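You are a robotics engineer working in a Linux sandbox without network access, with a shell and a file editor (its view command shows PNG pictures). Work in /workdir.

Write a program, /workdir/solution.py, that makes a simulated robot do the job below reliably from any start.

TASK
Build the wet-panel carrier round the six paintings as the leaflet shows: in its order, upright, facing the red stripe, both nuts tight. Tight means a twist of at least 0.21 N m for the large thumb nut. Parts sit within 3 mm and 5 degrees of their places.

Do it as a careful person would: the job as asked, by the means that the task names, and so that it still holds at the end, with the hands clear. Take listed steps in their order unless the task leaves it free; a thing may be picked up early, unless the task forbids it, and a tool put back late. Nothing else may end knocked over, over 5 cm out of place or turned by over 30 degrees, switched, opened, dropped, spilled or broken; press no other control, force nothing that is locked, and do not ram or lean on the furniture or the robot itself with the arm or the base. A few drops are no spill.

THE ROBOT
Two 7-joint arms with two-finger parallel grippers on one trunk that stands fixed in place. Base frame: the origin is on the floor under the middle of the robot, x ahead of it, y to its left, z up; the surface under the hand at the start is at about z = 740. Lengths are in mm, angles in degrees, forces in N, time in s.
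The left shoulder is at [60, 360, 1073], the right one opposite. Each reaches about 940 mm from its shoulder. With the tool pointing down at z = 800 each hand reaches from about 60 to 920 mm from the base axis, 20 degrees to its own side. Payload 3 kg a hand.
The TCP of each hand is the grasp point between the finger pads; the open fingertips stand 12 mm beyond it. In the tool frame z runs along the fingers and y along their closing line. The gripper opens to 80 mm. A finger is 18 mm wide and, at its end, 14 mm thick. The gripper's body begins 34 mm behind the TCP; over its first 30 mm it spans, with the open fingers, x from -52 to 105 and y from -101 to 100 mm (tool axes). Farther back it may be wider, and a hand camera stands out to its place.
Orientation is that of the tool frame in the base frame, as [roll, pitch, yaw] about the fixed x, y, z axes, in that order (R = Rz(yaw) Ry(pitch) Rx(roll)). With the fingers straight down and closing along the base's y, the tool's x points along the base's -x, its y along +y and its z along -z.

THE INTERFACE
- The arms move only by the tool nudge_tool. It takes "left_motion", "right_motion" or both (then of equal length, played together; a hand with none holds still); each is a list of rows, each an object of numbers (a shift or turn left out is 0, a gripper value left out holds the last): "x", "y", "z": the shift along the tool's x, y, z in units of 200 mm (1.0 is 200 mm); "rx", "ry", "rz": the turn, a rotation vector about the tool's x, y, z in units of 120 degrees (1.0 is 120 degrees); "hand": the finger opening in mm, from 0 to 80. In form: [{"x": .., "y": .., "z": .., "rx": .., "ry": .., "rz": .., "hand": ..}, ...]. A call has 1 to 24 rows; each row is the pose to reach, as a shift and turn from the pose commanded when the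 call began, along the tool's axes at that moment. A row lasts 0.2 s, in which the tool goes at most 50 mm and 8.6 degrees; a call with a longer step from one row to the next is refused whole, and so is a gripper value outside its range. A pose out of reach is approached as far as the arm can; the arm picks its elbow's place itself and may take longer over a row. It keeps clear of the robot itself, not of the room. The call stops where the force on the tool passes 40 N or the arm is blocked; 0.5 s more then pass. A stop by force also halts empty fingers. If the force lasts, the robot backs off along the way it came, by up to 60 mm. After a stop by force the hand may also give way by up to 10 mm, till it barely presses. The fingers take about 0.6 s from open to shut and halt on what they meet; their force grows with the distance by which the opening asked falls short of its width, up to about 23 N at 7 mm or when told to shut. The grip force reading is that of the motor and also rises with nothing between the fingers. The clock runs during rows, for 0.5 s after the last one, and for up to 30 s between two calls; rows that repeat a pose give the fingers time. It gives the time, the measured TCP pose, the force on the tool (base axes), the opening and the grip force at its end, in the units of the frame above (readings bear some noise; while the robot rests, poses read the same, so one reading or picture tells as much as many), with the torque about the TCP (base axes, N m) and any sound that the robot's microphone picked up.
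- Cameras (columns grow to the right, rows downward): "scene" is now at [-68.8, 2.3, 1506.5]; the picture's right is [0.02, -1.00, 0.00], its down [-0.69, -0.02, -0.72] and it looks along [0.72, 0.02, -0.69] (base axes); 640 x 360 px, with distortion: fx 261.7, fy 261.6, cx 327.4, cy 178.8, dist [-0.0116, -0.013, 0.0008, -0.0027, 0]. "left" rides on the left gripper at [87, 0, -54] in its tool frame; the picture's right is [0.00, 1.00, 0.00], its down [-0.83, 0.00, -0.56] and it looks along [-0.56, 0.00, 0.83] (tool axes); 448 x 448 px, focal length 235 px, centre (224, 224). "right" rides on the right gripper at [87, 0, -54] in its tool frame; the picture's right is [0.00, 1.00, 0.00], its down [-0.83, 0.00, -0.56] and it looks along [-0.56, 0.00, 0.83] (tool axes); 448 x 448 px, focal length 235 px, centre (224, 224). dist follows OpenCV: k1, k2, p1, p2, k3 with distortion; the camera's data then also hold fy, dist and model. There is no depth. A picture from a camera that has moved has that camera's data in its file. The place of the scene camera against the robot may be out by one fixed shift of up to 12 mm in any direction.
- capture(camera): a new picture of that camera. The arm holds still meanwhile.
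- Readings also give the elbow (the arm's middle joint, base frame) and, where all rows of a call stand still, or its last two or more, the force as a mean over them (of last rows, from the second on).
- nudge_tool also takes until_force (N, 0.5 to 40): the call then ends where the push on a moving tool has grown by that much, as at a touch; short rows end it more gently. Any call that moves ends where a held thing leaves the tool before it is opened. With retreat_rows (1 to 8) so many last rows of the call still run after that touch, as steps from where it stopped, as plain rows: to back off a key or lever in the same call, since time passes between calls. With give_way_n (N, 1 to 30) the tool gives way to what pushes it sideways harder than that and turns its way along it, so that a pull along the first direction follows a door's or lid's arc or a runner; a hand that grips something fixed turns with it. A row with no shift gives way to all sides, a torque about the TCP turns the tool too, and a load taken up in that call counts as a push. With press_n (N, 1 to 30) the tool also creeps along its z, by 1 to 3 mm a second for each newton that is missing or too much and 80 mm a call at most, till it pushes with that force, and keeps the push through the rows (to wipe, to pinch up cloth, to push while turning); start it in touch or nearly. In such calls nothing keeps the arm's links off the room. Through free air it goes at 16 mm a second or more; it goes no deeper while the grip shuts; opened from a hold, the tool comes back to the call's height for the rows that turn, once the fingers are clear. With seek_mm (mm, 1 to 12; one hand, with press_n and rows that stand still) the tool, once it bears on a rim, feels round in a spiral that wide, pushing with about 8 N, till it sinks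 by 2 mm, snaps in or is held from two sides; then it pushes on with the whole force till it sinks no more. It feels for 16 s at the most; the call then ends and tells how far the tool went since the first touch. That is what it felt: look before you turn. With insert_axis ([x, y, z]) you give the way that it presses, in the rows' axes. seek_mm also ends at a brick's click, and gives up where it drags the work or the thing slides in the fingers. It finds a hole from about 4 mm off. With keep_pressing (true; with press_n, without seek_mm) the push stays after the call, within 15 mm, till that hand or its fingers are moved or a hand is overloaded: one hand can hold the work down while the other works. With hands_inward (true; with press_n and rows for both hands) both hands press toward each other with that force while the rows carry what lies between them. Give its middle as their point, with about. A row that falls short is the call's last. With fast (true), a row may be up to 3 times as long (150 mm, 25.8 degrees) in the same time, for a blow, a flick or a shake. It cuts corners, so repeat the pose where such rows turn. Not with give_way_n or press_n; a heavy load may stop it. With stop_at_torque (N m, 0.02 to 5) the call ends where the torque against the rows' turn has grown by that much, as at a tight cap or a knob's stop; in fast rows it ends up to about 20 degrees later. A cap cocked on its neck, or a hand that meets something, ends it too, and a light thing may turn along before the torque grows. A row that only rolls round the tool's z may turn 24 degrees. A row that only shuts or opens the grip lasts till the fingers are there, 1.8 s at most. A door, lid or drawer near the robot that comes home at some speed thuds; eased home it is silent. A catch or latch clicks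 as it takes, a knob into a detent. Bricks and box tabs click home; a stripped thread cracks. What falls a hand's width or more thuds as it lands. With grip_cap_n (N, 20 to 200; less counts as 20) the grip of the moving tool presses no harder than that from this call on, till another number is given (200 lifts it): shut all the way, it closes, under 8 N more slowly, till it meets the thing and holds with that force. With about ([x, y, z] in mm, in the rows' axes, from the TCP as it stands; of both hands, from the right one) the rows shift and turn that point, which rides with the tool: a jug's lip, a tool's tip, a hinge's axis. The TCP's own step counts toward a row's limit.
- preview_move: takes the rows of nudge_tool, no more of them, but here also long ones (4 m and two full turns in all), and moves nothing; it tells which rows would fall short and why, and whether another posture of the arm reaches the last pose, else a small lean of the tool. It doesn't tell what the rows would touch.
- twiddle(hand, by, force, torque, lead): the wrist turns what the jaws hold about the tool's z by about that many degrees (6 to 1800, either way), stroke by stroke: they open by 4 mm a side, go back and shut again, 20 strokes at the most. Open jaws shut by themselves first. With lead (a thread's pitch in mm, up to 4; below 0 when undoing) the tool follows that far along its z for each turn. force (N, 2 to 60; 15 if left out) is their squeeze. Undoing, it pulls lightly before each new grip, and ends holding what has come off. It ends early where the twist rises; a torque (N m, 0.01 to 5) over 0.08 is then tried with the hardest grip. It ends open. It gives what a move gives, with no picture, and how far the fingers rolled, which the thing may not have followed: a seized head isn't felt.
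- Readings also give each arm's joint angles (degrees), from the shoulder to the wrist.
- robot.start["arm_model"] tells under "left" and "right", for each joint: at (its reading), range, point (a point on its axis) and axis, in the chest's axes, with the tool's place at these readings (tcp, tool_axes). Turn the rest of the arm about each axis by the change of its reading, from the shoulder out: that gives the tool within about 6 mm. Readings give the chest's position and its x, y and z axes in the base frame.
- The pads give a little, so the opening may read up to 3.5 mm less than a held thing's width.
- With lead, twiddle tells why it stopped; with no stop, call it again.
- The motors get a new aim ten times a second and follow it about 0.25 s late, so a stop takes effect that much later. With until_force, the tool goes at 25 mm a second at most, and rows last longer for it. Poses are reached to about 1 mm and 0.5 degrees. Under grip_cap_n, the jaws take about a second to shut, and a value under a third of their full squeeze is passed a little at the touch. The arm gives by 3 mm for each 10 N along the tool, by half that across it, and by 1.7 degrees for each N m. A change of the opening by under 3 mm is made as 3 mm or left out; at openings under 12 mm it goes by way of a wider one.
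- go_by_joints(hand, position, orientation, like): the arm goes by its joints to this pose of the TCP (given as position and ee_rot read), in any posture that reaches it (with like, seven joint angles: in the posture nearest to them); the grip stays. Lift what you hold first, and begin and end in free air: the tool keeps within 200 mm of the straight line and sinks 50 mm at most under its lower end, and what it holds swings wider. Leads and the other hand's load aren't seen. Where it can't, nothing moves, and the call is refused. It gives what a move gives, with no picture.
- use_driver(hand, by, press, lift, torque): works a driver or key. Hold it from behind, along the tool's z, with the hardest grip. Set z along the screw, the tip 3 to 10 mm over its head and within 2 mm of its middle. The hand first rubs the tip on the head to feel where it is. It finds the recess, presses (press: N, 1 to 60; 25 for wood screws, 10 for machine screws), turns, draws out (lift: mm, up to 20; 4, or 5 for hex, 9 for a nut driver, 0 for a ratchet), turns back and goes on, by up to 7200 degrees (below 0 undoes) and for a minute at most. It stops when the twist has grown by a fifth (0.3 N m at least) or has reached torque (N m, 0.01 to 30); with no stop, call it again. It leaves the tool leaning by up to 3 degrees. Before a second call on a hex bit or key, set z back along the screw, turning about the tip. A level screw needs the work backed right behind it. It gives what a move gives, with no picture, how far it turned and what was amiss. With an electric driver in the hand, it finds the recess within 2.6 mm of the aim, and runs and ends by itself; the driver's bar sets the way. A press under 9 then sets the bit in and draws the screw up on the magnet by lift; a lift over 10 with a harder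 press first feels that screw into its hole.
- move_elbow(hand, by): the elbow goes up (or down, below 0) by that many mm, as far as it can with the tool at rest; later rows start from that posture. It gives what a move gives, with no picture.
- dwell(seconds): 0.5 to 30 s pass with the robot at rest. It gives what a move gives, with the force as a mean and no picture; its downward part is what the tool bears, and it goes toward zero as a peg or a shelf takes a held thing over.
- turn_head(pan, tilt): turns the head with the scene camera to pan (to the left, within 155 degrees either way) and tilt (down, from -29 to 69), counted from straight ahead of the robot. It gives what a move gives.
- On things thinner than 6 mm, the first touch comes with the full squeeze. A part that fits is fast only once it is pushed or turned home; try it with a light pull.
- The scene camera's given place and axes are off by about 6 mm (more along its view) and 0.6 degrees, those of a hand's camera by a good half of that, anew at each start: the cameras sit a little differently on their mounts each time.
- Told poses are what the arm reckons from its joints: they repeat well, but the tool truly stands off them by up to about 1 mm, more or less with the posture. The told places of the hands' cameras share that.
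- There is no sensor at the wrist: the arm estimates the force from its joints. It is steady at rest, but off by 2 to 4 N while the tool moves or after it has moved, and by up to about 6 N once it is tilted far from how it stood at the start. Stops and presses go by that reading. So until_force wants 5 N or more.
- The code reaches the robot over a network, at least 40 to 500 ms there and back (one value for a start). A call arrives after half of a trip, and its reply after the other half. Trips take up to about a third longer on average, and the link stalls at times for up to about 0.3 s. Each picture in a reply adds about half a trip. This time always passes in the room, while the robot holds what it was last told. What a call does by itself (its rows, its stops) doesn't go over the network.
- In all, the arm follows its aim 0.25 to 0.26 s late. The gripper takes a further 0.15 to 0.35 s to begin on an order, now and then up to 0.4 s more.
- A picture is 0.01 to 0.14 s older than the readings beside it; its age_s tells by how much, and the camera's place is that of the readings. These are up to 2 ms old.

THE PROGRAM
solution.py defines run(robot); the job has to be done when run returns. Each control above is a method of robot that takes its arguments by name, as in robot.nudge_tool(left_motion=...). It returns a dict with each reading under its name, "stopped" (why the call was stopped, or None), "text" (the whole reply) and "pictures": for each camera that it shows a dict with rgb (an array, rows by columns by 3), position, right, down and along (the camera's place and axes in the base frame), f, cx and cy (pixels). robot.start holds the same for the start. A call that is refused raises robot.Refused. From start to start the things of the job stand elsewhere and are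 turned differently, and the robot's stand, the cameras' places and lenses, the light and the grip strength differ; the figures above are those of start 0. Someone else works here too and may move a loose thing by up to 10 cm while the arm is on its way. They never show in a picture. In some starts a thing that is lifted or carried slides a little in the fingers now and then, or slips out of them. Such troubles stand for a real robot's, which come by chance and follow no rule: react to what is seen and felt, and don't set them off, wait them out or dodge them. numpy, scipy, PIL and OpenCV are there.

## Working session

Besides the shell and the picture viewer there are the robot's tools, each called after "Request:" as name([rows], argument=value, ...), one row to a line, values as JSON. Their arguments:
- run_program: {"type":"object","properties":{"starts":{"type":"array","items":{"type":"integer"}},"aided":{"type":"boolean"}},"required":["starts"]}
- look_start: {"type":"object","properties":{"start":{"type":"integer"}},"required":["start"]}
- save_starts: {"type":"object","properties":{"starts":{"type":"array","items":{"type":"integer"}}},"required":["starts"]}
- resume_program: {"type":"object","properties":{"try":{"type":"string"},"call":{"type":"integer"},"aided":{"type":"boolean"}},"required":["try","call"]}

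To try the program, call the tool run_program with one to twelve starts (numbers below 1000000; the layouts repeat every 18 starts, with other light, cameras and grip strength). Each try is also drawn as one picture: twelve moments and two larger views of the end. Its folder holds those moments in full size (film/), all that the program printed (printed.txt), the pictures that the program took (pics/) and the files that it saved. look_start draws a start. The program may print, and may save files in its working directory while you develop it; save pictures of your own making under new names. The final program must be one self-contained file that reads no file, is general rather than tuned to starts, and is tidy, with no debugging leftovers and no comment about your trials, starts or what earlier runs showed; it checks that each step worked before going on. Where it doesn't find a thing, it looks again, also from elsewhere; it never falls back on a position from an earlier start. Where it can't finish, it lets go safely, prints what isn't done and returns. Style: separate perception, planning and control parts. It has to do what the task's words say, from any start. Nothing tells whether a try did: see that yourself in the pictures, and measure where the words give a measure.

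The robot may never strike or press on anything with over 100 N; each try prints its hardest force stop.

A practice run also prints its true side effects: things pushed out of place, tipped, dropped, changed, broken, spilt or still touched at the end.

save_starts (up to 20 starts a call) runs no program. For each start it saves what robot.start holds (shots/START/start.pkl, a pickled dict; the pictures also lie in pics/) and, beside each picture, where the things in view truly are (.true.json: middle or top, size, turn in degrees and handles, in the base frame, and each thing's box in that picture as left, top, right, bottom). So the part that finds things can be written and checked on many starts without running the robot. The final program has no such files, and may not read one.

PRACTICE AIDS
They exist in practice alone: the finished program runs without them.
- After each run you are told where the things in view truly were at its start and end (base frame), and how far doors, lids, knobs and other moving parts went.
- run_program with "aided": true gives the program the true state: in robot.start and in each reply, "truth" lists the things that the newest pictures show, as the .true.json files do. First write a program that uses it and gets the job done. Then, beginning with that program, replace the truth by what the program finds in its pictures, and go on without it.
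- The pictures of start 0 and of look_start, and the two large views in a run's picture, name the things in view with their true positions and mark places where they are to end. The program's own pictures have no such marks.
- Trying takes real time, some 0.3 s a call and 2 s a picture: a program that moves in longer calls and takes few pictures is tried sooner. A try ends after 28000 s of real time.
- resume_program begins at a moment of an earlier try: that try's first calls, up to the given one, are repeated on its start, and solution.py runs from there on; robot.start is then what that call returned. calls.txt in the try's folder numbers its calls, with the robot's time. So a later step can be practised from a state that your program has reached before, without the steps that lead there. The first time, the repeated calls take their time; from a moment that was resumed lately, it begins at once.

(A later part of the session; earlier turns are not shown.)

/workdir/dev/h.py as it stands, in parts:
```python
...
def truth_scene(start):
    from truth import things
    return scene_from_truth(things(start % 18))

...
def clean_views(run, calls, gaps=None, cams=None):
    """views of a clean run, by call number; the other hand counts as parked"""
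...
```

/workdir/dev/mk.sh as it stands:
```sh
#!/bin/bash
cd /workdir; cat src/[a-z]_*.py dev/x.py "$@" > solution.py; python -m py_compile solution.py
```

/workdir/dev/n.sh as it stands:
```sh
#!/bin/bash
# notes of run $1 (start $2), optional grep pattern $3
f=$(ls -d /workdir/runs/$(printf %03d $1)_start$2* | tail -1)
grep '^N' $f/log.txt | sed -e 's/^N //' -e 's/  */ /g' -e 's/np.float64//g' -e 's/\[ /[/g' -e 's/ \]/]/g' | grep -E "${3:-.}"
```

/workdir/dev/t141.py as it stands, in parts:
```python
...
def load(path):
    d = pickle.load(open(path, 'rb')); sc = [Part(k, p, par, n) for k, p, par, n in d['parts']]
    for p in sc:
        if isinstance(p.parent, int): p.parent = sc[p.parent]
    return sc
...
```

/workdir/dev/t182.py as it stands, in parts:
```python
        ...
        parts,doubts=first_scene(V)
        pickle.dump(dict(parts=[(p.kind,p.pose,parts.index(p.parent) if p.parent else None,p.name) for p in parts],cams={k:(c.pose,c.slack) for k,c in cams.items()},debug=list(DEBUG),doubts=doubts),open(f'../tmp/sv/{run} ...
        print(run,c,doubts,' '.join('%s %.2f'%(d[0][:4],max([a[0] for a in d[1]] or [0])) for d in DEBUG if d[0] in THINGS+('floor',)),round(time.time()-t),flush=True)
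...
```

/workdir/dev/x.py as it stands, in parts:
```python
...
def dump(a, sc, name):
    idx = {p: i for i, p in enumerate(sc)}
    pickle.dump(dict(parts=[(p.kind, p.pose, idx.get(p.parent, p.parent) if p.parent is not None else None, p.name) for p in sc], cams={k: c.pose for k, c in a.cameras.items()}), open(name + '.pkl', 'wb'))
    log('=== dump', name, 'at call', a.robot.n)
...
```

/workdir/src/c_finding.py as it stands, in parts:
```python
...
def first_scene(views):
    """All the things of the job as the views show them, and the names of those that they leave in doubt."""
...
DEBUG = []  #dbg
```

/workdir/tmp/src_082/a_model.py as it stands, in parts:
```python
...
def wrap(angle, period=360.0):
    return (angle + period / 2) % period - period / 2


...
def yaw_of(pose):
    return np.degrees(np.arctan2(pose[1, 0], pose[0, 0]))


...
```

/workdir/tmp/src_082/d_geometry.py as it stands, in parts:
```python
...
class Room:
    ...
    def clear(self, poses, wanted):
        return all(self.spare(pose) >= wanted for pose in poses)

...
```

Request:
save_starts(starts=[2060,2061,2062,2063,2064,2065,2066,2067,2068,2069,2070,2071,2072,2073,2074,2075,2076,2077,2078,2079])

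```text
shots/2060: start.pkl, pics/000_scene.true.json, pics/000_right.true.json, pics/000_left.true.json
shots/2061: start.pkl, pics/000_scene.true.json, pics/000_right.true.json, pics/000_left.true.json
shots/2062: start.pkl, pics/000_scene.true.json, pics/000_right.true.json, pics/000_left.true.json
shots/2063: start.pkl, pics/000_scene.true.json, pics/000_right.true.json, pics/000_left.true.json
shots/2064: start.pkl, pics/000_scene.true.json, pics/000_right.true.json, pics/000_left.true.json
shots/2065: start.pkl, pics/000_scene.true.json, pics/000_right.true.json, pics/000_left.true.json
shots/2066: start.pkl, pics/000_scene.true.json, pics/000_right.true.json, pics/000_left.true.json
shots/2067: start.pkl, pics/000_scene.true.json, pics/000_right.true.json, pics/000_left.true.json
shots/2068: start.pkl, pics/000_scene.true.json, pics/000_right.true.json, pics/000_left.true.json
shots/2069: start.pkl, pics/000_scene.true.json, pics/000_right.true.json, pics/000_left.true.json
shots/2070: start.pkl, pics/000_scene.true.json, pics/000_right.true.json, pics/000_left.true.json
shots/2071: start.pkl, pics/000_scene.true.json, pics/000_right.true.json, pics/000_left.true.json
shots/2072: start.pkl, pics/000_scene.true.json, pics/000_right.true.json, pics/000_left.true.json
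shots/2073: start.pkl, pics/000_scene.true.json, pics/000_right.true.json, pics/000_left.true.json
shots/2074: start.pkl, pics/000_scene.true.json, pics/000_right.true.json, pics/000_left.true.json
shots/2075: start.pkl, pics/000_scene.true.json, pics/000_right.true.json, pics/000_left.true.json
shots/2076: start.pkl, pics/000_scene.true.json, pics/000_right.true.json, pics/000_left.true.json
shots/2077: start.pkl, pics/000_scene.true.json, pics/000_right.true.json, pics/000_left.true.json
shots/2078: start.pkl, pics/000_scene.true.json, pics/000_right.true.json, pics/000_left.true.json
shots/2079: start.pkl, pics/000_scene.true.json, pics/000_right.true.json, pics/000_left.true.json
```

Request:
save_starts(starts=[2080,2081,2082,2083,2084,2085,2086,2087,2088,2089,2090,2091,2092,2093,2094,2095,2096,2097,2098,2099])

```text
shots/2080: start.pkl, pics/000_scene.true.json, pics/000_right.true.json, pics/000_left.true.json
shots/2081: start.pkl, pics/000_scene.true.json, pics/000_right.true.json, pics/000_left.true.json
shots/2082: start.pkl, pics/000_scene.true.json, pics/000_right.true.json, pics/000_left.true.json
shots/2083: start.pkl, pics/000_scene.true.json, pics/000_right.true.json, pics/000_left.true.json
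shots/2084: start.pkl, pics/000_scene.true.json, pics/000_right.true.json, pics/000_left.true.json
shots/2085: start.pkl, pics/000_scene.true.json, pics/000_right.true.json, pics/000_left.true.json
shots/2086: start.pkl, pics/000_scene.true.json, pics/000_right.true.json, pics/000_left.true.json
shots/2087: start.pkl, pics/000_scene.true.json, pics/000_right.true.json, pics/000_left.true.json
shots/2088: start.pkl, pics/000_scene.true.json, pics/000_right.true.json, pics/000_left.true.json
shots/2089: start.pkl, pics/000_scene.true.json, pics/000_right.true.json, pics/000_left.true.json
shots/2090: start.pkl, pics/000_scene.true.json, pics/000_right.true.json, pics/000_left.true.json
shots/2091: start.pkl, pics/000_scene.true.json, pics/000_right.true.json, pics/000_left.true.json
shots/2092: start.pkl, pics/000_scene.true.json, pics/000_right.true.json, pics/000_left.true.json
shots/2093: start.pkl, pics/000_scene.true.json, pics/000_right.true.json, pics/000_left.true.json
shots/2094: start.pkl, pics/000_scene.true.json, pics/000_right.true.json, pics/000_left.true.json
shots/2095: start.pkl, pics/000_scene.true.json, pics/000_right.true.json, pics/000_left.true.json
shots/2096: start.pkl, pics/000_scene.true.json, pics/000_right.true.json, pics/000_left.true.json
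shots/2097: start.pkl, pics/000_scene.true.json, pics/000_right.true.json, pics/000_left.true.json
shots/2098: start.pkl, pics/000_scene.true.json, pics/000_right.true.json, pics/000_left.true.json
shots/2099: start.pkl, pics/000_scene.true.json, pics/000_right.true.json, pics/000_left.true.json
```

```bash
cd /workdir/dev; cat > t185.py <<'E'
import json, cv2, numpy as np, glob
R=[]
for d in sorted(glob.glob('/workdir/shots/2[0-9][0-9][0-9]')):
    im=cv2.imread(d+'/pics/000_scene.png'); T=json.load(open(d+'/pics/000_scene.true.json'))['things']
    key=[k for k in T[0] if 'box' in k][0]
    out={}
    for t in T:
        l,tp,r,b=[int(x) for x in t[key]]
        c=(im[max(tp,0):b+1,max(l,0):r+1].min(2)>235).mean()
        n=t['name'].split()[-1]; out[n]=max(out.get(n,0),round(float(c),2))
    R.append((out.get('bar',0)+out.get('floor',0)+0.5*out.get('handle',0)+0.5*out.get('wall',0),int(d.split('/')[-1]),out))
R.sort(key=lambda a:-a[0])
for r in R[:14]: print(r[1],r[2])
ims=[cv2.putText(cv2.imread(f'/workdir/shots/{r[1]}/pics/000_scene.png')[90:290,120:540].copy(),str(r[1]),(3,14),0,0.5,(0,0,255),1) for r in R[:12]]
cv2.imwrite('../tmp/m1.png',np.vstack([np.hstack(ims[i:i+3]) for i in range(0,12,3)]))
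E
python t185.py
```

```text
Traceback (most recent call last):
  File "/workdir/dev/t185.py", line 8, in <module>
    l,tp,r,b=[int(x) for x in t[key]]
                              ~^^^^^
KeyError: 'box'
```

View /workdir/tmp/m1.png

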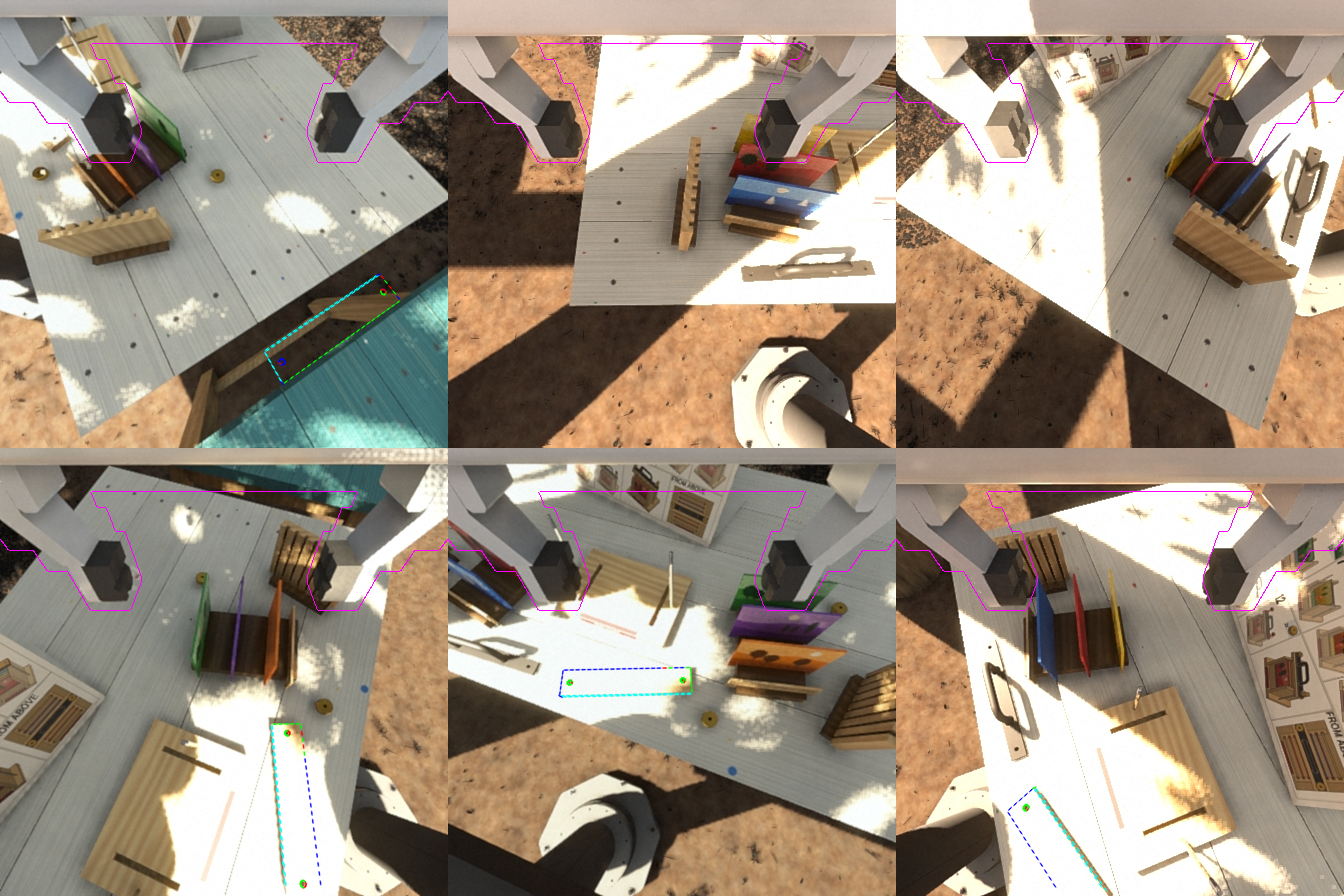

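```bash
cd /workdir/dev; sed -i "s/    key=.*/    key='box'/; s/    for t in T:/    for t in [t for t in T if key in t]:/" t185.py; python t185.py
```

```text
2000 {'floor': 0.24, 'wall': 0.34, 'guard': 0.12, 'painting': 0.2, 'bar': 0.2, 'handle': 0.29, 'nut': 0.06, 'block': 0.09}
2085 {'floor': 0.01, 'wall': 0.12, 'guard': 0.1, 'painting': 0.01, 'bar': 0.62, 'handle': 0, 'nut': 0.11, 'block': 0}
2056 {'floor': 0, 'wall': 0, 'guard': 0, 'painting': 0, 'bar': 0.48, 'handle': 0.4, 'nut': 0, 'block': 0.03}
2014 {'floor': 0.18, 'wall': 0.06, 'guard': 0.36, 'painting': 0.35, 'bar': 0.42, 'handle': 0.02, 'nut': 0.1, 'block': 0.19}
2098 {'floor': 0, 'wall': 0.26, 'guard': 0, 'painting': 0, 'bar': 0.21, 'handle': 0.4, 'nut': 0.27, 'block': 0}
2042 {'floor': 0.08, 'wall': 0.17, 'guard': 0.01, 'painting': 0.28, 'bar': 0.24, 'handle': 0.23, 'nut': 0, 'block': 0.12}
2002 {'floor': 0.11, 'wall': 0, 'guard': 0, 'painting': 0, 'bar': 0.2, 'handle': 0.38, 'nut': 0, 'block': 0}
2045 {'floor': 0.14, 'wall': 0.31, 'guard': 0.29, 'painting': 0.29, 'bar': 0.18, 'handle': 0, 'nut': 0, 'block': 0}
2070 {'floor': 0.22, 'wall': 0.25, 'guard': 0, 'painting': 0.25, 'bar': 0.12, 'handle': 0, 'nut': 0.1, 'block': 0}
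2060 {'floor': 0.01, 'wall': 0.1, 'guard': 0.07, 'painting': 0, 'bar': 0.17, 'handle': 0.43, 'nut': 0.16, 'block': 0.07}
2065 {'floor': 0.28, 'wall': 0.22, 'guard': 0, 'painting': 0.11, 'bar': 0.04, 'handle': 0, 'nut': 0, 'block': 0}
2083 {'floor': 0.02, 'wall': 0, 'guard': 0, 'painting': 0, 'bar': 0.2, 'handle': 0.34, 'nut': 0.15, 'block': 0}
2036 {'floor': 0.03, 'wall': 0.03, 'guard': 0.13, 'painting': 0.01, 'bar': 0.14, 'handle': 0.36, 'nut': 0.2, 'block': 0.11}
2079 {'floor': 0, 'wall': 0.09, 'guard': 0.03, 'painting': 0.16, 'bar': 0.21, 'handle': 0.2, 'nut': 0, 'block': 0.11}
```

View /workdir/tmp/m1.png

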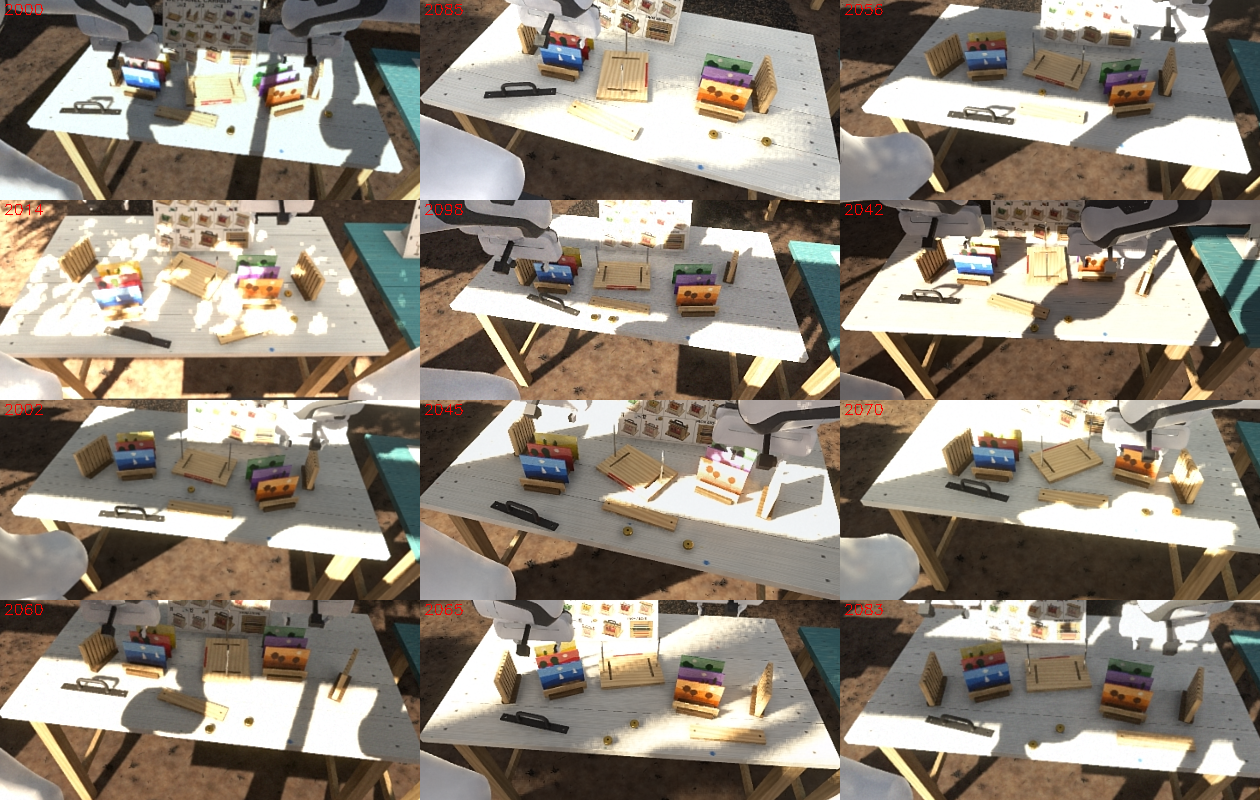

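```bash
cd /workdir; dev/mk.sh dev/y.py dev/nofasten.py; tail -5 solution.py
```

```text
    try: job_run(Spy(robot))
    finally: save_shots()
def _nf(self): self.tight = {1, 2}
Job.fasten = _nf
Job.ATTEMPTS = 12
```

Request:
run_program(starts=[261,2000,2014,2045,2056,2085,2070,2042], aided=true)

```text
start 261: the program ran to its end; ended at 828 s after 555 calls; force stops 0; side effects: none; picture: runs/088_start261/film.png
truly, at the start (base frame, mm): carrier floor middle [662.0, 31.0, 816.0], turned -91.0 degrees; grooved end wall middle [565.0, 448.0, 805.0], turned -97.0 degrees; plywood guard middle [529.0, 310.0, 763.0], turned -102.0 degrees; grooved end wall middle [575.0, -429.0, 805.0], turned 72.0 degrees; plywood guard middle [564.0, -289.0, 763.0], turned -77.0 degrees; landscape painting middle [661.0, -267.0, 795.0], turned -77.0 degrees; landscape painting middle [568.0, 301.0, 795.0], turned -102.0 degrees; landscape painting middle [720.0, -253.0, 795.0], turned -77.0 degrees; landscape painting middle [685.0, 276.0, 795.0], turned -102.0 degrees; landscape painting middle [603.0, -280.0, 795.0], turned -77.0 degrees; landscape painting middle [627.0, 289.0, 795.0], turned -102.0 degrees; clamping bar middle [491.0, -45.0, 746.0], turned 111.0 degrees; carrying handle middle [453.0, 239.0, 767.0], turned -88.0 degrees; large thumb nut middle [478.0, -205.0, 747.0], turned 178.0 degrees; large thumb nut middle [776.0, -386.0, 747.0], turned -111.0 degrees; slotted drying block middle [607.0, 293.0, 750.0], turned -102.0 degrees
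truly, at the end (base frame, mm): carrier floor middle [661.0, 32.0, 816.0], turned -92.0 degrees; grooved end wall middle [663.0, 110.0, 804.0], turned -92.0 degrees; plywood guard middle [599.0, 34.0, 773.0], turned -91.0 degrees; grooved end wall middle [660.0, -46.0, 804.0], turned 88.0 degrees; landscape painting middle [707.0, 31.0, 805.0], turned -91.0 degrees; landscape painting middle [688.0, 31.0, 805.0], turned -91.0 degrees; landscape painting middle [652.0, 32.0, 805.0], turned -91.0 degrees; landscape painting middle [634.0, 33.0, 805.0], turned -91.0 degrees; landscape painting middle [616.0, 34.0, 805.0], turned -91.0 degrees; clamping bar middle [662.0, 32.0, 865.0], turned -91.0 degrees; carrying handle middle [662.0, 32.0, 898.0], turned 89.0 degrees; large thumb nut middle [664.0, 133.0, 890.0], turned 126.0 degrees; large thumb nut middle [659.0, -69.0, 890.0], turned -64.0 degrees
The carrier is built and both nuts are tight.

start 2000: the program ran to its end; ended at 1242 s after 725 calls; force stops 0; side effects: none; picture: runs/088_start2000/film.png
truly, at the start (base frame, mm): carrier floor middle [723.0, 98.0, 816.0], turned -75.0 degrees; grooved end wall middle [749.0, 513.0, 805.0], turned -84.0 degrees; plywood guard middle [646.0, 388.0, 763.0], turned -96.0 degrees; grooved end wall middle [795.0, -314.0, 805.0], turned 79.0 degrees; plywood guard middle [651.0, -197.0, 763.0], turned -64.0 degrees; landscape painting middle [741.0, -153.0, 795.0], turned -64.0 degrees; landscape painting middle [686.0, 384.0, 795.0], turned -96.0 degrees; landscape painting middle [795.0, -127.0, 795.0], turned -64.0 degrees; landscape painting middle [805.0, 371.0, 795.0], turned -96.0 degrees; landscape painting middle [687.0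, -179.0, 795.0], turned -64.0 degrees; landscape painting middle [745.0, 377.0, 795.0], turned -96.0 degrees; clamping bar middle [561.0, 181.0, 746.0], turned -96.0 degrees; carrying handle middle [536.0, 543.0, 767.0], turned 96.0 degrees; large thumb nut middle [514.0, 10.0, 747.0], turned 165.0 degrees; large thumb nut middle [647.0, -348.0, 747.0], turned 27.0 degrees; slotted drying block middle [726.0, 379.0, 750.0], turned -96.0 degrees
truly, at the end (base frame, mm): carrier floor middle [663.0, 73.0, 816.0], turned -100.0 degrees; grooved end wall middle [649.0, -4.0, 804.0], turned 80.0 degrees; plywood guard middle [600.0, 84.0, 773.0], turned -99.0 degrees; grooved end wall middle [676.0, 150.0, 804.0], turned -100.0 degrees; landscape painting middle [706.0, 65.0, 805.0], turned -100.0 degrees; landscape painting middle [654.0, 74.0, 805.0], turned -100.0 degrees; landscape painting middle [636.0, 77.0, 805.0], turned -100.0 degrees; landscape painting middle [618.0, 81.0, 805.0], turned -99.0 degrees; clamping bar middle [662.0, 73.0, 865.0], turned 80.0 degrees; carrying handle middle [662.0, 73.0, 898.0], turned -100.0 degrees; large thumb nut middle [679.0, 173.0, 890.0], turned 66.0 degrees; large thumb nut middle [646.0, -27.0, 890.0], turned 62.0 degrees
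Trouble: the left hand was stopped on its way
The carrier is built and both nuts are tight.

start 2014: the program ran to its end; ended at 952 s after 559 calls; force stops 0; side effects: none; picture: runs/088_start2014/film.png
truly, at the start (base frame, mm): carrier floor middle [634.0, 46.0, 816.0], turned 61.0 degrees; grooved end wall middle [661.0, 486.0, 805.0], turned -111.0 degrees; plywood guard middle [443.0, 289.0, 763.0], turned -81.0 degrees; grooved end wall middle [573.0, -381.0, 805.0], turned 102.0 degrees; plywood guard middle [483.0, -195.0, 763.0], turned -91.0 degrees; landscape painting middle [583.0, -197.0, 795.0], turned -91.0 degrees; landscape painting middle [482.0, 295.0, 795.0], turned -81.0 degrees; landscape painting middle [643.0, -198.0, 795.0], turned -91.0 degrees; landscape painting middle [601.0, 315.0, 795.0], turned -81.0 degrees; landscape painting middle [523.0, -195.0, 795.0], turned -91.0 degrees; landscape painting middle [541.0, 305.0, 795.0], turned -81.0 degrees; clamping bar middle [384.0, -154.0, 746.0], turned -73.0 degrees; carrying handle middle [359.0, 224.0, 767.0], turned 75.0 degrees; large thumb nut middle [422.0, -309.0, 747.0], turned -121.0 degrees; large thumb nut middle [537.0, -314.0, 747.0], turned 87.0 degrees; slotted drying block middle [563.0, -196.0, 750.0], turned -91.0 degrees
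truly, at the end (base frame, mm): carrier floor middle [633.0, 46.0, 816.0], turned 61.0 degrees; grooved end wall middle [671.0, 114.0, 804.0], turned -119.0 degrees; plywood guard middle [687.0, 15.0, 773.0], turned 61.0 degrees; grooved end wall middle [594.0, -22.0, 804.0], turned 61.0 degrees; plywood guard middle [578.0, 77.0, 773.0], turned 61.0 degrees; landscape painting middle [593.0, 68.0, 805.0], turned 61.0 degrees; landscape painting middle [610.0, 60.0, 805.0], turned 61.0 degrees; landscape painting middle [624.0, 51.0, 805.0], turned 61.0 degrees; landscape painting middle [640.0, 41.0, 805.0], turned 60.0 degrees; landscape painting middle [656.0, 33.0, 805.0], turned 60.0 degrees; landscape painting middle [672.0, 24.0, 805.0], turned 61.0 degrees; clamping bar middle [632.0, 46.0, 865.0], turned -119.0 degrees; carrying handle middle [632.0, 46.0, 898.0], turned 61.0 degrees; large thumb nut middle [682.0, 134.0, 890.0], turned 74.0 degrees; large thumb nut middle [583.0, -42.0, 890.0], turned 57.0 degrees
The carrier is built and both nuts are tight.

start 2045: the program ran to its end; ended at 1027 s after 679 calls; force stops 0; side effects: none; picture: runs/088_start2045/film.png
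truly, at the start (base frame, mm): carrier floor middle [709.0, 200.0, 816.0], turned -117.0 degrees; grooved end wall middle [747.0, 634.0, 805.0], turned -86.0 degrees; plywood guard middle [552.0, 476.0, 763.0], turned -86.0 degrees; grooved end wall middle [672.0, -232.0, 805.0], turned 78.0 degrees; plywood guard middle [665.0, -66.0, 763.0], turned -105.0 degrees; landscape painting middle [761.0, -92.0, 795.0], turned -105.0 degrees; landscape painting middle [592.0, 479.0, 795.0], turned -86.0 degrees; landscape painting middle [819.0, -108.0, 795.0], turned -105.0 degrees; landscape painting middle [712.0, 488.0, 795.0], turned -86.0 degrees; landscape painting middle [703.0, -77.0, 795.0], turned -105.0 degrees; landscape painting middle [652.0, 483.0, 795.0], turned -86.0 degrees; clamping bar middle [527.0, 147.0, 746.0], turned -97.0 degrees; carrying handle middle [435.0, 486.0, 767.0], turned -99.0 degrees; large thumb nut middle [451.0, -9.0, 747.0], turned -138.0 degrees; large thumb nut middle [454.0, 165.0, 747.0], turned -14.0 degrees; slotted drying block middle [632.0, 482.0, 750.0], turned -86.0 degrees
truly, at the end (base frame, mm): carrier floor middle [626.0, 127.0, 816.0], turned -128.0 degrees; grooved end wall middle [675.0, 188.0, 804.0], turned -128.0 degrees; grooved end wall middle [578.0, 66.0, 804.0], turned 52.0 degrees; plywood guard middle [577.0, 167.0, 773.0], turned -129.0 degrees; landscape painting middle [662.0, 99.0, 805.0], turned -129.0 degrees; landscape painting middle [619.0, 133.0, 805.0], turned -129.0 degrees; landscape painting middle [604.0, 143.0, 805.0], turned -129.0 degrees; landscape painting middle [591.0, 155.0, 805.0], turned -129.0 degrees; clamping bar middle [627.0, 126.0, 865.0], turned 51.0 degrees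; carrying handle middle [627.0, 127.0, 898.0], turned 51.0 degrees; large thumb nut middle [564.0, 47.0, 890.0], turned -131.0 degrees; large thumb nut middle [689.0, 206.0, 890.0], turned -143.0 degrees
Trouble: the fingers met something at the bar
The carrier is built and both nuts are tight.

start 2056: the program ran to its end; ended at 991 s after 691 calls; force stops 0; side effects: none; picture: runs/088_start2056/film.png
truly, at the start (base frame, mm): carrier floor middle [781.0, 146.0, 816.0], turned -102.0 degrees; grooved end wall middle [711.0, 580.0, 805.0], turned -113.0 degrees; plywood guard middle [682.0, 405.0, 763.0], turned -74.0 degrees; grooved end wall middle [777.0, -272.0, 805.0], turned 87.0 degrees; plywood guard middle [606.0, -149.0, 763.0], turned -70.0 degrees; landscape painting middle [700.0, -114.0, 795.0], turned -70.0 degrees; landscape painting middle [720.0, 416.0, 795.0], turned -74.0 degrees; landscape painting middle [756.0, -94.0, 795.0], turned -70.0 degrees; landscape painting middle [835.0, 449.0, 795.0], turned -74.0 degrees; landscape painting middle [643.0, -135.0, 795.0], turned -70.0 degrees; landscape painting middle [778.0, 433.0, 795.0], turned -74.0 degrees; clamping bar middle [549.0, 131.0, 746.0], turned 90.0 degrees; carrying handle middle [485.0, 363.0, 767.0], turned -88.0 degrees; large thumb nut middle [638.0, 179.0, 747.0], turned -124.0 degrees; large thumb nut middle [883.0, -158.0, 747.0], turned 98.0 degrees; slotted drying block middle [681.0, -121.0, 750.0], turned -70.0 degrees
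truly, at the end (base frame, mm): carrier floor middle [643.0, 119.0, 816.0], turned -140.0 degrees; grooved end wall middle [702.0, 169.0, 804.0], turned -140.0 degrees; plywood guard middle [683.0, 71.0, 773.0], turned -140.0 degrees; grooved end wall middle [582.0, 70.0, 804.0], turned 40.0 degrees; plywood guard middle [603.0, 168.0, 773.0], turned -140.0 degrees; landscape painting middle [671.0, 85.0, 805.0], turned -140.0 degrees; landscape painting middle [660.0, 98.0, 805.0], turned -140.0 degrees; landscape painting middle [649.0, 113.0, 805.0], turned -140.0 degrees; landscape painting middle [636.0, 126.0, 805.0], turned -140.0 degrees; landscape painting middle [625.0, 139.0, 805.0], turned -140.0 degrees; landscape painting middle [613.0, 154.0, 805.0], turned -140.0 degrees; clamping bar middle [643.0, 119.0, 865.0], turned 39.0 degrees; carrying handle middle [642.0, 119.0, 898.0], turned 40.0 degrees; large thumb nut middle [720.0, 184.0, 890.0], turned 96.0 degrees; large thumb nut middle [565.0, 55.0, 890.0], turned 47.0 degrees
The carrier is built and both nuts are tight.

start 2085: the program ran to its end; ended at 876 s after 592 calls; force stops 0; side effects: none; picture: runs/088_start2085/film.png
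truly, at the start (base frame, mm): carrier floor middle [639.0, 237.0, 816.0], turned 12.0 degrees; grooved end wall middle [708.0, 619.0, 805.0], turned -85.0 degrees; plywood guard middle [574.0, 455.0, 763.0], turned -88.0 degrees; grooved end wall middle [671.0, -220.0, 805.0], turned 96.0 degrees; plywood guard middle [559.0, -96.0, 763.0], turned -91.0 degrees; landscape painting middle [659.0, -97.0, 795.0], turned -91.0 degrees; landscape painting middle [614.0, 457.0, 795.0], turned -88.0 degrees; landscape painting middle [719.0, -97.0, 795.0], turned -91.0 degrees; landscape painting middle [734.0, 460.0, 795.0], turned -88.0 degrees; landscape painting middle [599.0, -96.0, 795.0], turned -91.0 degrees; landscape painting middle [674.0, 458.0, 795.0], turned -88.0 degrees; clamping bar middle [435.0, 245.0, 746.0], turned 80.0 degrees; carrying handle middle [461.0, 542.0, 767.0], turned 111.0 degrees; large thumb nut middle [475.0, -88.0, 747.0], turned -112.0 degrees; large thumb nut middle [495.0, -242.0, 747.0], turned -27.0 degrees; slotted drying block middle [654.0, 458.0, 750.0], turned -88.0 degrees
truly, at the end (base frame, mm): carrier floor middle [620.0, 160.0, 816.0], turned 37.0 degrees; grooved end wall middle [683.0, 206.0, 804.0], turned -143.0 degrees; plywood guard middle [582.0, 211.0, 773.0], turned 36.0 degrees; grooved end wall middle [557.0, 114.0, 804.0], turned 37.0 degrees; plywood guard middle [658.0, 110.0, 773.0], turned -143.0 degrees; landscape painting middle [593.0, 196.0, 805.0], turned 36.0 degrees; landscape painting middle [604.0, 182.0, 805.0], turned 36.0 degrees; landscape painting middle [614.0, 167.0, 805.0], turned 36.0 degrees; landscape painting middle [626.0, 153.0, 805.0], turned 36.0 degrees; landscape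 painting middle [637.0, 139.0, 805.0], turned 36.0 degrees; landscape painting middle [646.0, 124.0, 805.0], turned 36.0 degrees; clamping bar middle [620.0, 160.0, 865.0], turned 37.0 degrees; carrying handle middle [620.0, 160.0, 898.0], turned 37.0 degrees; large thumb nut middle [701.0, 220.0, 890.0], turned 63.0 degrees; large thumb nut middle [539.0, 100.0, 890.0], turned 10.0 degrees
The carrier is built and both nuts are tight.

start 2070: the program ran to its end; ended at 1151 s after 678 calls; force stops 0; side effects: none; picture: runs/088_start2070/film.png
truly, at the start (base frame, mm): carrier floor middle [806.0, 87.0, 816.0], turned 127.0 degrees; grooved end wall middle [729.0, 466.0, 805.0], turned -104.0 degrees; plywood guard middle [673.0, 336.0, 763.0], turned -91.0 degrees; grooved end wall middle [711.0, -326.0, 805.0], turned 100.0 degrees; plywood guard middle [729.0, -160.0, 763.0], turned -104.0 degrees; landscape painting middle [826.0, -184.0, 795.0], turned -104.0 degrees; landscape painting middle [713.0, 335.0, 795.0], turned -91.0 degrees; landscape painting middle [884.0, -198.0, 795.0], turned -104.0 degrees; landscape painting middle [833.0, 334.0, 795.0], turned -91.0 degrees; landscape painting middle [767.0, -170.0, 795.0], turned -104.0 degrees; landscape painting middle [773.0, 335.0, 795.0], turned -91.0 degrees; clamping bar middle [611.0, 39.0, 746.0], turned 90.0 degrees; carrying handle middle [596.0, 371.0, 767.0], turned 81.0 degrees; large thumb nut middle [584.0, -196.0, 747.0], turned 55.0 degrees; large thumb nut middle [599.0, -294.0, 747.0], turned -66.0 degrees; slotted drying block middle [806.0, -179.0, 750.0], turned -104.0 degrees
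truly, at the end (base frame, mm): carrier floor middle [665.0, 61.0, 816.0], turned 152.0 degrees; grooved end wall middle [595.0, 97.0, 804.0], turned -28.0 degrees; grooved end wall middle [734.0, 24.0, 804.0], turned 152.0 degrees; plywood guard middle [635.0, 5.0, 773.0], turned 152.0 degrees; landscape painting middle [643.0, 21.0, 805.0], turned 152.0 degrees; landscape painting middle [652.0, 37.0, 805.0], turned 152.0 degrees; landscape painting middle [660.0, 53.0, 805.0], turned 153.0 degrees; landscape painting middle [684.0, 101.0, 805.0], turned 152.0 degrees; clamping bar middle [664.0, 61.0, 865.0], turned 152.0 degrees; carrying handle middle [664.0, 60.0, 898.0], turned 152.0 degrees; large thumb nut middle [754.0, 14.0, 890.0], turned -153.0 degrees; large thumb nut middle [575.0, 108.0, 890.0], turned -140.0 degrees
The carrier is built and both nuts are tight.

start 2042: the program ran to its end; ended at 1288 s after 803 calls; force stops 0; side effects: none; picture: runs/088_start2042/film.png
truly, at the start (base frame, mm): carrier floor middle [798.0, 53.0, 816.0], turned -175.0 degrees; grooved end wall middle [734.0, 507.0, 805.0], turned -107.0 degrees; plywood guard middle [684.0, 339.0, 763.0], turned -94.0 degrees; grooved end wall middle [706.0, -345.0, 805.0], turned 65.0 degrees; plywood guard middle [729.0, -156.0, 763.0], turned -88.0 degrees; landscape painting middle [829.0, -152.0, 795.0], turned -88.0 degrees; landscape painting middle [724.0, 336.0, 795.0], turned -94.0 degrees; landscape painting middle [889.0, -150.0, 795.0], turned -88.0 degrees; landscape painting middle [844.0, 327.0, 795.0], turned -94.0 degrees; landscape painting middle [769.0, -154.0, 795.0], turned -88.0 degrees; landscape painting middle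 [784.0, 332.0, 795.0], turned -94.0 degrees; clamping bar middle [563.0, 143.0, 746.0], turned -106.0 degrees; carrying handle middle [583.0, 481.0, 767.0], turned 88.0 degrees; large thumb nut middle [469.0, 74.0, 747.0], turned -99.0 degrees; large thumb nut middle [511.0, -41.0, 747.0], turned -62.0 degrees; mortised block middle [706.0, -345.0, 748.0], turned -115.0 degrees
truly, at the end (base frame, mm): carrier floor middle [697.0, 51.0, 816.0], turned -163.0 degrees; grooved end wall middle [772.0, 73.0, 804.0], turned -163.0 degrees; grooved end wall middle [623.0, 28.0, 804.0], turned 17.0 degrees; plywood guard middle [679.0, 111.0, 773.0], turned -163.0 degrees; landscape painting middle [711.0, 8.0, 805.0], turned -163.0 degrees; landscape painting middle [689.0, 76.0, 805.0], turned -163.0 degrees; landscape painting middle [684.0, 93.0, 805.0], turned -163.0 degrees; clamping bar middle [697.0, 50.0, 865.0], turned 17.0 degrees; carrying handle middle [698.0, 51.0, 898.0], turned -163.0 degrees; large thumb nut middle [794.0, 81.0, 890.0], turned 98.0 degrees; large thumb nut middle [600.0, 21.0, 890.0], turned -91.0 degrees
Trouble: the left hand was stopped on its way
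The carrier is built and both nuts are tight.
```

```bash
cd /workdir; dev/n.sh 88 2045 | grep -B6 -A8 "trouble" | cut -c1-170; for s in 261 2000 2014 2045 2056 2085 2070 2042; do echo "-- $s"; dev/n.sh 88 $s | head -1 | cut -c1-200; dev/n.sh 88 $s "^(sight|held|hold|along|loose) (bar|handle|nut)" | awk '{ if ($1=="sight"){ for(i=1;i<=NF;i++) if($i=="own"){printf "S%s:%s ",$2,$(i+1)} } else if ($1=="along") printf "A%s ",$3; else if ($1=="loose") printf "L%s:%s ",substr($2,1,1),$3; else printf "%s%s ",substr($2,1,1),$6 }' | tr -d '[]' | cut -c1-420; echo; done
```

```text
survey [] floor 0.8 rack 0.72 rack 0.64 handle 0.87 bar 0.87 stand 0.75 stand 0.62 nut 0.76 nut 0.7 [np.float32(0.39), np.float32(0.51)] leaflet 0.75
 [('floor', 709, 201, -117), ('rack', 632, 484, -86), ('rack', 742, -86, -105), ('handle', 435, 487, 81), ('bar', 527, 149, 83), ('stand', 671, -231, 78), ('stand', 747, 
plan [('bar', [-24, 169, -83]), ('floor', [-80, -75, -12])]
sight bar base [-1.2 -0.8 0.1] own [0.9 64.91] T d[-0.3 -0.6 0.] yaw -0.1 tilt 0
!!!! trouble the fingers met something at the bar ['prepare', 'put_aside', 'take', 'close_on']
survey [] ['floor', (0.87)] ['rack', (0.77)] ['rack', (0.76)] ['handle', (0.89)] ['bar', (0.54)] ['stand', (0.79)] ['stand', (0.67)] ['nut', (0.85)] ['nut', (0.74)] bar 0
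 [('floor', 709, 201, -117), ('rack', 632, 484, -86), ('rack', 742, -86, -105), ('handle', 435, 487, 81), ('bar', 550, 228, 82), ('stand', 671, -231, 78), ('stand', 747, 
plan [('bar', [-47, 90, -82]), ('floor', [-80, -75, -12])]
sight bar base [-0.8 -0.8 -0.1] own [0.88 67.41] T d[-0.6 -0.1 0.] yaw 0.2 tilt 0
along bar 0.2
hold bar k 0 [0.95 0.95] [-0.7 0. 0.3] T d[0.1 0.2 -0.1] yaw 0.3 tilt 0
hold bar k 0 [0.94 0.94] [-0.7 0. 0.3] T d[-0.2 0.1 0.3] yaw -0.2 tilt 0
hold bar k 0 [0.94 0.94] [-0.7 0. 0.3] T d[-0.4 0.3 -0.] yaw -0.1 tilt 0
-- 261
survey [] floor 0.73 rack 0.73 rack 0.72 handle 0.79 bar 0.62 stand 0.79 stand 0.74 nut 0.79 nut 0.76 [np.float32(0.44), np.float32(0.76)] leaflet 0.75
Lb:0.44 Sbar:0.87 A0.3 b0.84 b0.9 b0.81 b0.86 Shandle:0.84 A0.2 h0.86 h0.95 h0.96 h0.88 Snut:0.88 n0.97 n0.82 n0.9 Snut:0.84 n0.98 n0.97 n0.91 

-- 2000
survey [] floor 0.77 rack 0.75 rack 0.74 handle 0.76 bar 0.89 stand 0.82 stand 0.77 nut 0.8 nut 0.79 [np.float32(0.74), np.float32(0.57)] leaflet 0.71
Sbar:0.88 A0.3 b0.83 Sbar:0.88 A0.7 b0.81 b0.81 b0.8 b0.83 Shandle:0.77 A0.3 h0.93 h0.85 h0.93 h0.9 Snut:0.93 n0.9 n0.85 n0.89 Snut:0.83 n0.85 n0.91 n0.85 

-- 2014
survey [] floor 0.84 rack 0.66 rack 0.57 handle 0.73 bar 0.81 stand 0.82 stand 0.66 nut 0.76 nut 0.72 [np.float32(0.4), np.float32(0.72)] leaflet 0.67
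Sbar:0.96 A0.2 b0.95 b0.86 b0.86 b0.87 Shandle:0.87 A0.5 h0.92 h0.93 h0.89 h0.81 Snut:0.93 n0.97 n0.91 n0.89 Snut:0.81 n0.93 n0.87 n0.84 

-- 2045
survey [] floor 0.8 rack 0.72 rack 0.64 handle 0.87 bar 0.87 stand 0.75 stand 0.62 nut 0.76 nut 0.7 [np.float32(0.39), np.float32(0.51)] leaflet 0.75
Sbar:0.9 Sbar:0.88 A0.2 b0.95 b0.94 b0.94 b0.93 Sbar:0.84 Sbar:0.87 A0.0 b0.92 b0.88 b0.86 b0.88 Shandle:0.77 A0.6 h0.94 h0.75 h0.86 h0.88 Snut:0.78 n0.99 n0.91 n0.87 Snut:0.84 n0.97 n0.91 n0.9 

-- 2056
survey [] floor 0.85 rack 0.76 rack 0.75 handle 0.81 bar 0.83 stand 0.81 stand 0.74 nut 0.8 nut 0.78 [np.float32(0.4), np.float32(0.76)] leaflet 0.66
Sbar:0.79 A0.5 b0.78 b0.94 b0.96 b0.96 Sbar:0.94 Snut:0.82 n0.98 n0.94 n0.9 n0.95 Snut:0.85 Sbar:0.89 A0.8 b0.92 b0.87 b0.89 b0.81 Shandle:0.86 A0.3 h0.93 h0.84 h0.94 h0.9 Snut:0.83 n0.78 n0.96 n0.96 Snut:0.71 n0.65 n0.65 n0.67 n0.75 

-- 2085
survey [] floor 0.88 rack 0.73 rack 0.7 handle 0.81 bar 0.82 stand 0.75 stand 0.75 nut 0.76 nut 0.72 [np.float32(0.37), np.float32(0.72)] leaflet 0.75
Sbar:0.88 A0.3 b0.89 b0.84 b0.85 b0.81 Shandle:0.88 A0.5 h0.94 h0.96 h0.97 h0.98 Snut:0.84 n0.98 n0.95 n0.89 Snut:0.83 n0.98 n0.86 n0.9 

-- 2070
survey [] floor 0.87 rack 0.69 rack 0.56 handle 0.77 bar 0.8 stand 0.71 stand 0.68 nut 0.74 nut 0.71 [np.float32(0.35), np.float32(0.62)] leaflet 0.53
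Sbar:0.77 A0.3 b0.94 b0.9 b0.88 b0.9 Sbar:0.8 Sbar:0.74 A0.2 b0.87 b0.9 b0.87 b0.9 Shandle:0.85 A0.3 h0.93 h0.93 h0.82 h0.87 Snut:0.84 n0.8 n0.8 n0.83 n0.86 Snut:0.8 n0.85 n0.88 n0.88 

-- 2042
survey [] floor 0.69 rack 0.77 rack 0.72 handle 0.81 bar 0.89 stand 0.85 stand 0.83 nut 0.81 nut 0.8 [np.float32(0.7), np.float32(0.53)] leaflet 0.66
Shandle:0.9 A0.2 h0.87 h0.88 h0.85 h0.87 Shandle:0.88 Sbar:0.75 A0.3 b0.83 b0.86 b0.86 b0.77 Sbar:0.82 Sbar:0.78 A0.4 b0.87 b0.94 b0.92 b0.91 Shandle:0.89 A0.1 h0.86 Shandle:0.86 A0.3 h0.89 h0.96 h0.95 h0.87 Snut:0.88 n0.95 n0.79 n0.83 Snut:0.93 n0.99 n0.92 n0.92 
```

```bash
cd /workdir/dev; cat > t186.py <<'E'
from h import *
runs=['088_start2014','088_start2070','088_start2045','088_start2042','088_start2000','088_start261']
for run in runs[int(sys.argv[1])::2]:
    V,cams=clean_views(run,12); DEBUG.clear()
    parts,doubts=first_scene(V)
    pickle.dump(dict(parts=[(p.kind,p.pose,parts.index(p.parent) if p.parent else None,p.name) for p in parts],cams={k:(c.pose,c.slack) for k,c in cams.items()},debug=list(DEBUG),doubts=doubts),open(f'../tmp/sv/{run}.pkl','wb'))
E
(OMP_NUM_THREADS=1 python t186.py 0 &) ; OMP_NUM_THREADS=1 python t186.py 1; sleep 15; cat > t187.py <<'E'
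from h import *
for f in sorted(glob.glob('../tmp/sv/*.pkl')):
    run=os.path.basename(f)[:-4]; s=int(run.split('start')[1]); d=pickle.load(open(f,'rb')); T=truth_scene(s)
    out=[]
    for dd in d['debug']:
        if dd[0] in ('rack','stand','nut','handle','floor'):
            tr=[p.pose for p in T if p.kind==dd[0]]
            def true(P): return any(np.linalg.norm((P-t)[:2,3])<8 and (dd[0]=='nut' or abs(wrap(yaw_of(P)-yaw_of(t),360 if dd[0]=='rack' else 180))<8) for t in tr)
            out.append('%s %.2f/%.2f(%d)'%(dd[0][:2],max([a for a,P in dd[1] if true(P)] or [0]),max([a for a,P in dd[1] if not true(P)] or [0]),len(dd[1])))
    print(run[4:],' '.join(out))
E
python t187.py
```

```text
start114 fl 0.89/0.47(3) ra 0.70/0.41(4) ra 0.59/0.42(57) ha 0.82/0.49(4) st 0.72/0.50(8) st 0.66/0.50(8) nu 0.72/0.31(4) nu 0.70/0.34(4)
start121 fl 0.90/0.42(3) ra 0.68/0.47(4) ra 0.67/0.43(4) ha 0.73/0.53(4) st 0.72/0.57(8) st 0.67/0.44(8) nu 0.70/0.37(4) nu 0.70/0.26(4)
start126 fl 0.86/0.60(3) ra 0.71/0.49(4) ra 0.72/0.49(4) ha 0.85/0.57(4) st 0.86/0.72(8) st 0.86/0.65(8) nu 0.82/0.45(4) nu 0.78/0.45(4)
start141 fl 0.84/0.46(3) ra 0.67/0.46(4) ra 0.63/0.46(4) ha 0.73/0.42(4) st 0.71/0.53(8) st 0.67/0.47(8) nu 0.71/0.35(4) nu 0.71/0.36(4)
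start151 fl 0.77/0.39(3) ra 0.80/0.53(4) ra 0.76/0.53(4) ha 0.80/0.47(4) st 0.85/0.71(8) st 0.83/0.60(8) nu 0.84/0.43(4) nu 0.78/0.43(4)
start155 fl 0.84/0.30(3) ra 0.74/0.52(4) ra 0.72/0.52(4) ha 0.88/0.64(4) st 0.78/0.65(8) st 0.71/0.56(8) nu 0.77/0.44(4) nu 0.74/0.44(4)
start156 fl 0.93/0.52(3) ra 0.83/0.47(4) ra 0.78/0.48(4) ha 0.85/0.53(4) st 0.86/0.61(8) st 0.76/0.61(8) nu 0.80/0.46(4) nu 0.72/0.46(4)
start173 fl 0.79/0.31(3) ra 0.67/0.48(4) ra 0.66/0.46(4) ha 0.83/0.54(4) st 0.78/0.61(8) st 0.75/0.58(8) nu 0.74/0.29(4) nu 0.70/0.29(4)
start178 fl 0.85/0.47(3) ra 0.83/0.47(4) ra 0.65/0.49(4) ha 0.83/0.54(4) st 0.80/0.70(8) st 0.63/0.32(8) nu 0.78/0.44(4) nu 0.74/0.45(4)
start183 fl 0.89/0.51(3) ra 0.77/0.56(4) ra 0.71/0.52(4) ha 0.81/0.49(4) st 0.73/0.09(8) st 0.72/0.17(8) nu 0.78/0.37(4) nu 0.64/0.38(4)
start193 fl 0.79/0.41(3) ra 0.70/0.41(4) ra 0.65/0.39(4) ha 0.82/0.53(4) st 0.70/0.56(8) st 0.68/0.51(8) nu 0.70/0.34(4) nu 0.65/0.34(4)
start197 fl 0.79/0.36(3) ra 0.80/0.47(4) ra 0.76/0.55(4) ha 0.83/0.47(4) st 0.87/0.67(8) st 0.81/0.67(8) nu 0.77/0.45(4) nu 0.74/0.45(4)
start205 fl 0.84/0.44(3) ra 0.74/0.54(4) ra 0.72/0.53(4) ha 0.85/0.47(4) st 0.78/0.64(8) st 0.72/0.40(8) nu 0.76/0.37(4) nu 0.73/0.37(4)
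start209 fl 0.76/0.49(3) ra 0.74/0.46(4) ra 0.73/0.46(4) ha 0.87/0.44(4) st 0.79/0.63(8) st 0.68/0.46(8) nu 0.78/0.36(4) nu 0.75/0.36(4)
start220 fl 0.66/0.29(3) ra 0.70/0.47(4) ra 0.60/0.45(50) ha 0.83/0.40(4) st 0.77/0.55(8) st 0.69/0.55(8) nu 0.72/0.31(4) nu 0.69/0.31(4)
start223 fl 0.85/0.43(3) ra 0.75/0.50(4) ra 0.72/0.51(4) ha 0.84/0.49(4) st 0.81/0.64(8) st 0.77/0.64(8) nu 0.81/0.46(4) nu 0.76/0.46(4)
start224 fl 0.85/0.52(3) ra 0.79/0.54(4) ra 0.77/0.48(4) ha 0.81/0.54(4) st 0.82/0.63(8) st 0.77/0.43(8) nu 0.80/0.41(4) nu 0.78/0.41(4)
start228 fl 0.86/0.48(3) ra 0.78/0.45(4) ra 0.64/0.44(4) ha 0.80/0.51(4) st 0.81/0.52(8) st 0.69/0.52(8) nu 0.66/0.35(4) nu 0.65/0.38(4)
start234 fl 0.80/0.50(3) ra 0.69/0.49(4) ra 0.63/0.48(4) ha 0.72/0.45(4) st 0.80/0.40(8) st 0.70/0.48(8) nu 0.77/0.45(4) nu 0.77/0.42(4)
start235 fl 0.84/0.47(3) ra 0.77/0.45(4) ra 0.71/0.50(4) ha 0.79/0.54(4) st 0.81/0.61(8) st 0.76/0.61(8) nu 0.76/0.46(4) nu 0.71/0.46(4)
start239 fl 0.87/0.00(3) ra 0.74/0.53(4) ra 0.62/0.38(4) ha 0.84/0.48(4) st 0.86/0.50(8) st 0.64/0.49(8) nu 0.76/0.30(4) nu 0.71/0.30(4)
start261 fl 0.70/0.47(3) ra 0.72/0.51(4) ra 0.72/0.51(4) ha 0.77/0.53(4) st 0.77/0.59(8) st 0.75/0.59(8) nu 0.80/0.33(4) nu 0.76/0.33(4)
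start2000 fl 0.77/0.48(3) ra 0.75/0.40(4) ra 0.74/0.51(4) ha 0.76/0.49(4) st 0.82/0.68(8) st 0.77/0.54(8) nu 0.80/0.51(4) nu 0.79/0.51(4)
start2014 fl 0.84/0.46(3) ra 0.66/0.39(4) ra 0.57/0.44(108) ha 0.73/0.51(4) st 0.82/0.62(8) st 0.66/0.47(8) nu 0.76/0.37(4) nu 0.72/0.37(4)
start2042 fl 0.69/0.41(3) ra 0.77/0.45(4) ra 0.72/0.50(4) ha 0.81/0.55(4) st 0.85/0.55(8) st 0.83/0.55(8) nu 0.81/0.24(4) nu 0.80/0.32(4)
start2045 fl 0.80/0.34(3) ra 0.72/0.43(4) ra 0.64/0.44(4) ha 0.87/0.60(4) st 0.75/0.44(8) st 0.62/0.44(8) nu 0.76/0.44(4) nu 0.70/0.44(4)
start2070 fl 0.87/0.47(3) ra 0.69/0.46(4) ra 0.56/0.36(111) ha 0.77/0.50(4) st 0.71/0.60(8) st 0.68/0.51(8) nu 0.74/0.31(4) nu 0.71/0.33(4)
start261 fl 0.73/0.51(3) ra 0.73/0.51(4) ra 0.72/0.51(4) ha 0.79/0.51(4) st 0.79/0.63(8) st 0.74/0.58(8) nu 0.79/0.41(4) nu 0.76/0.41(4)
```

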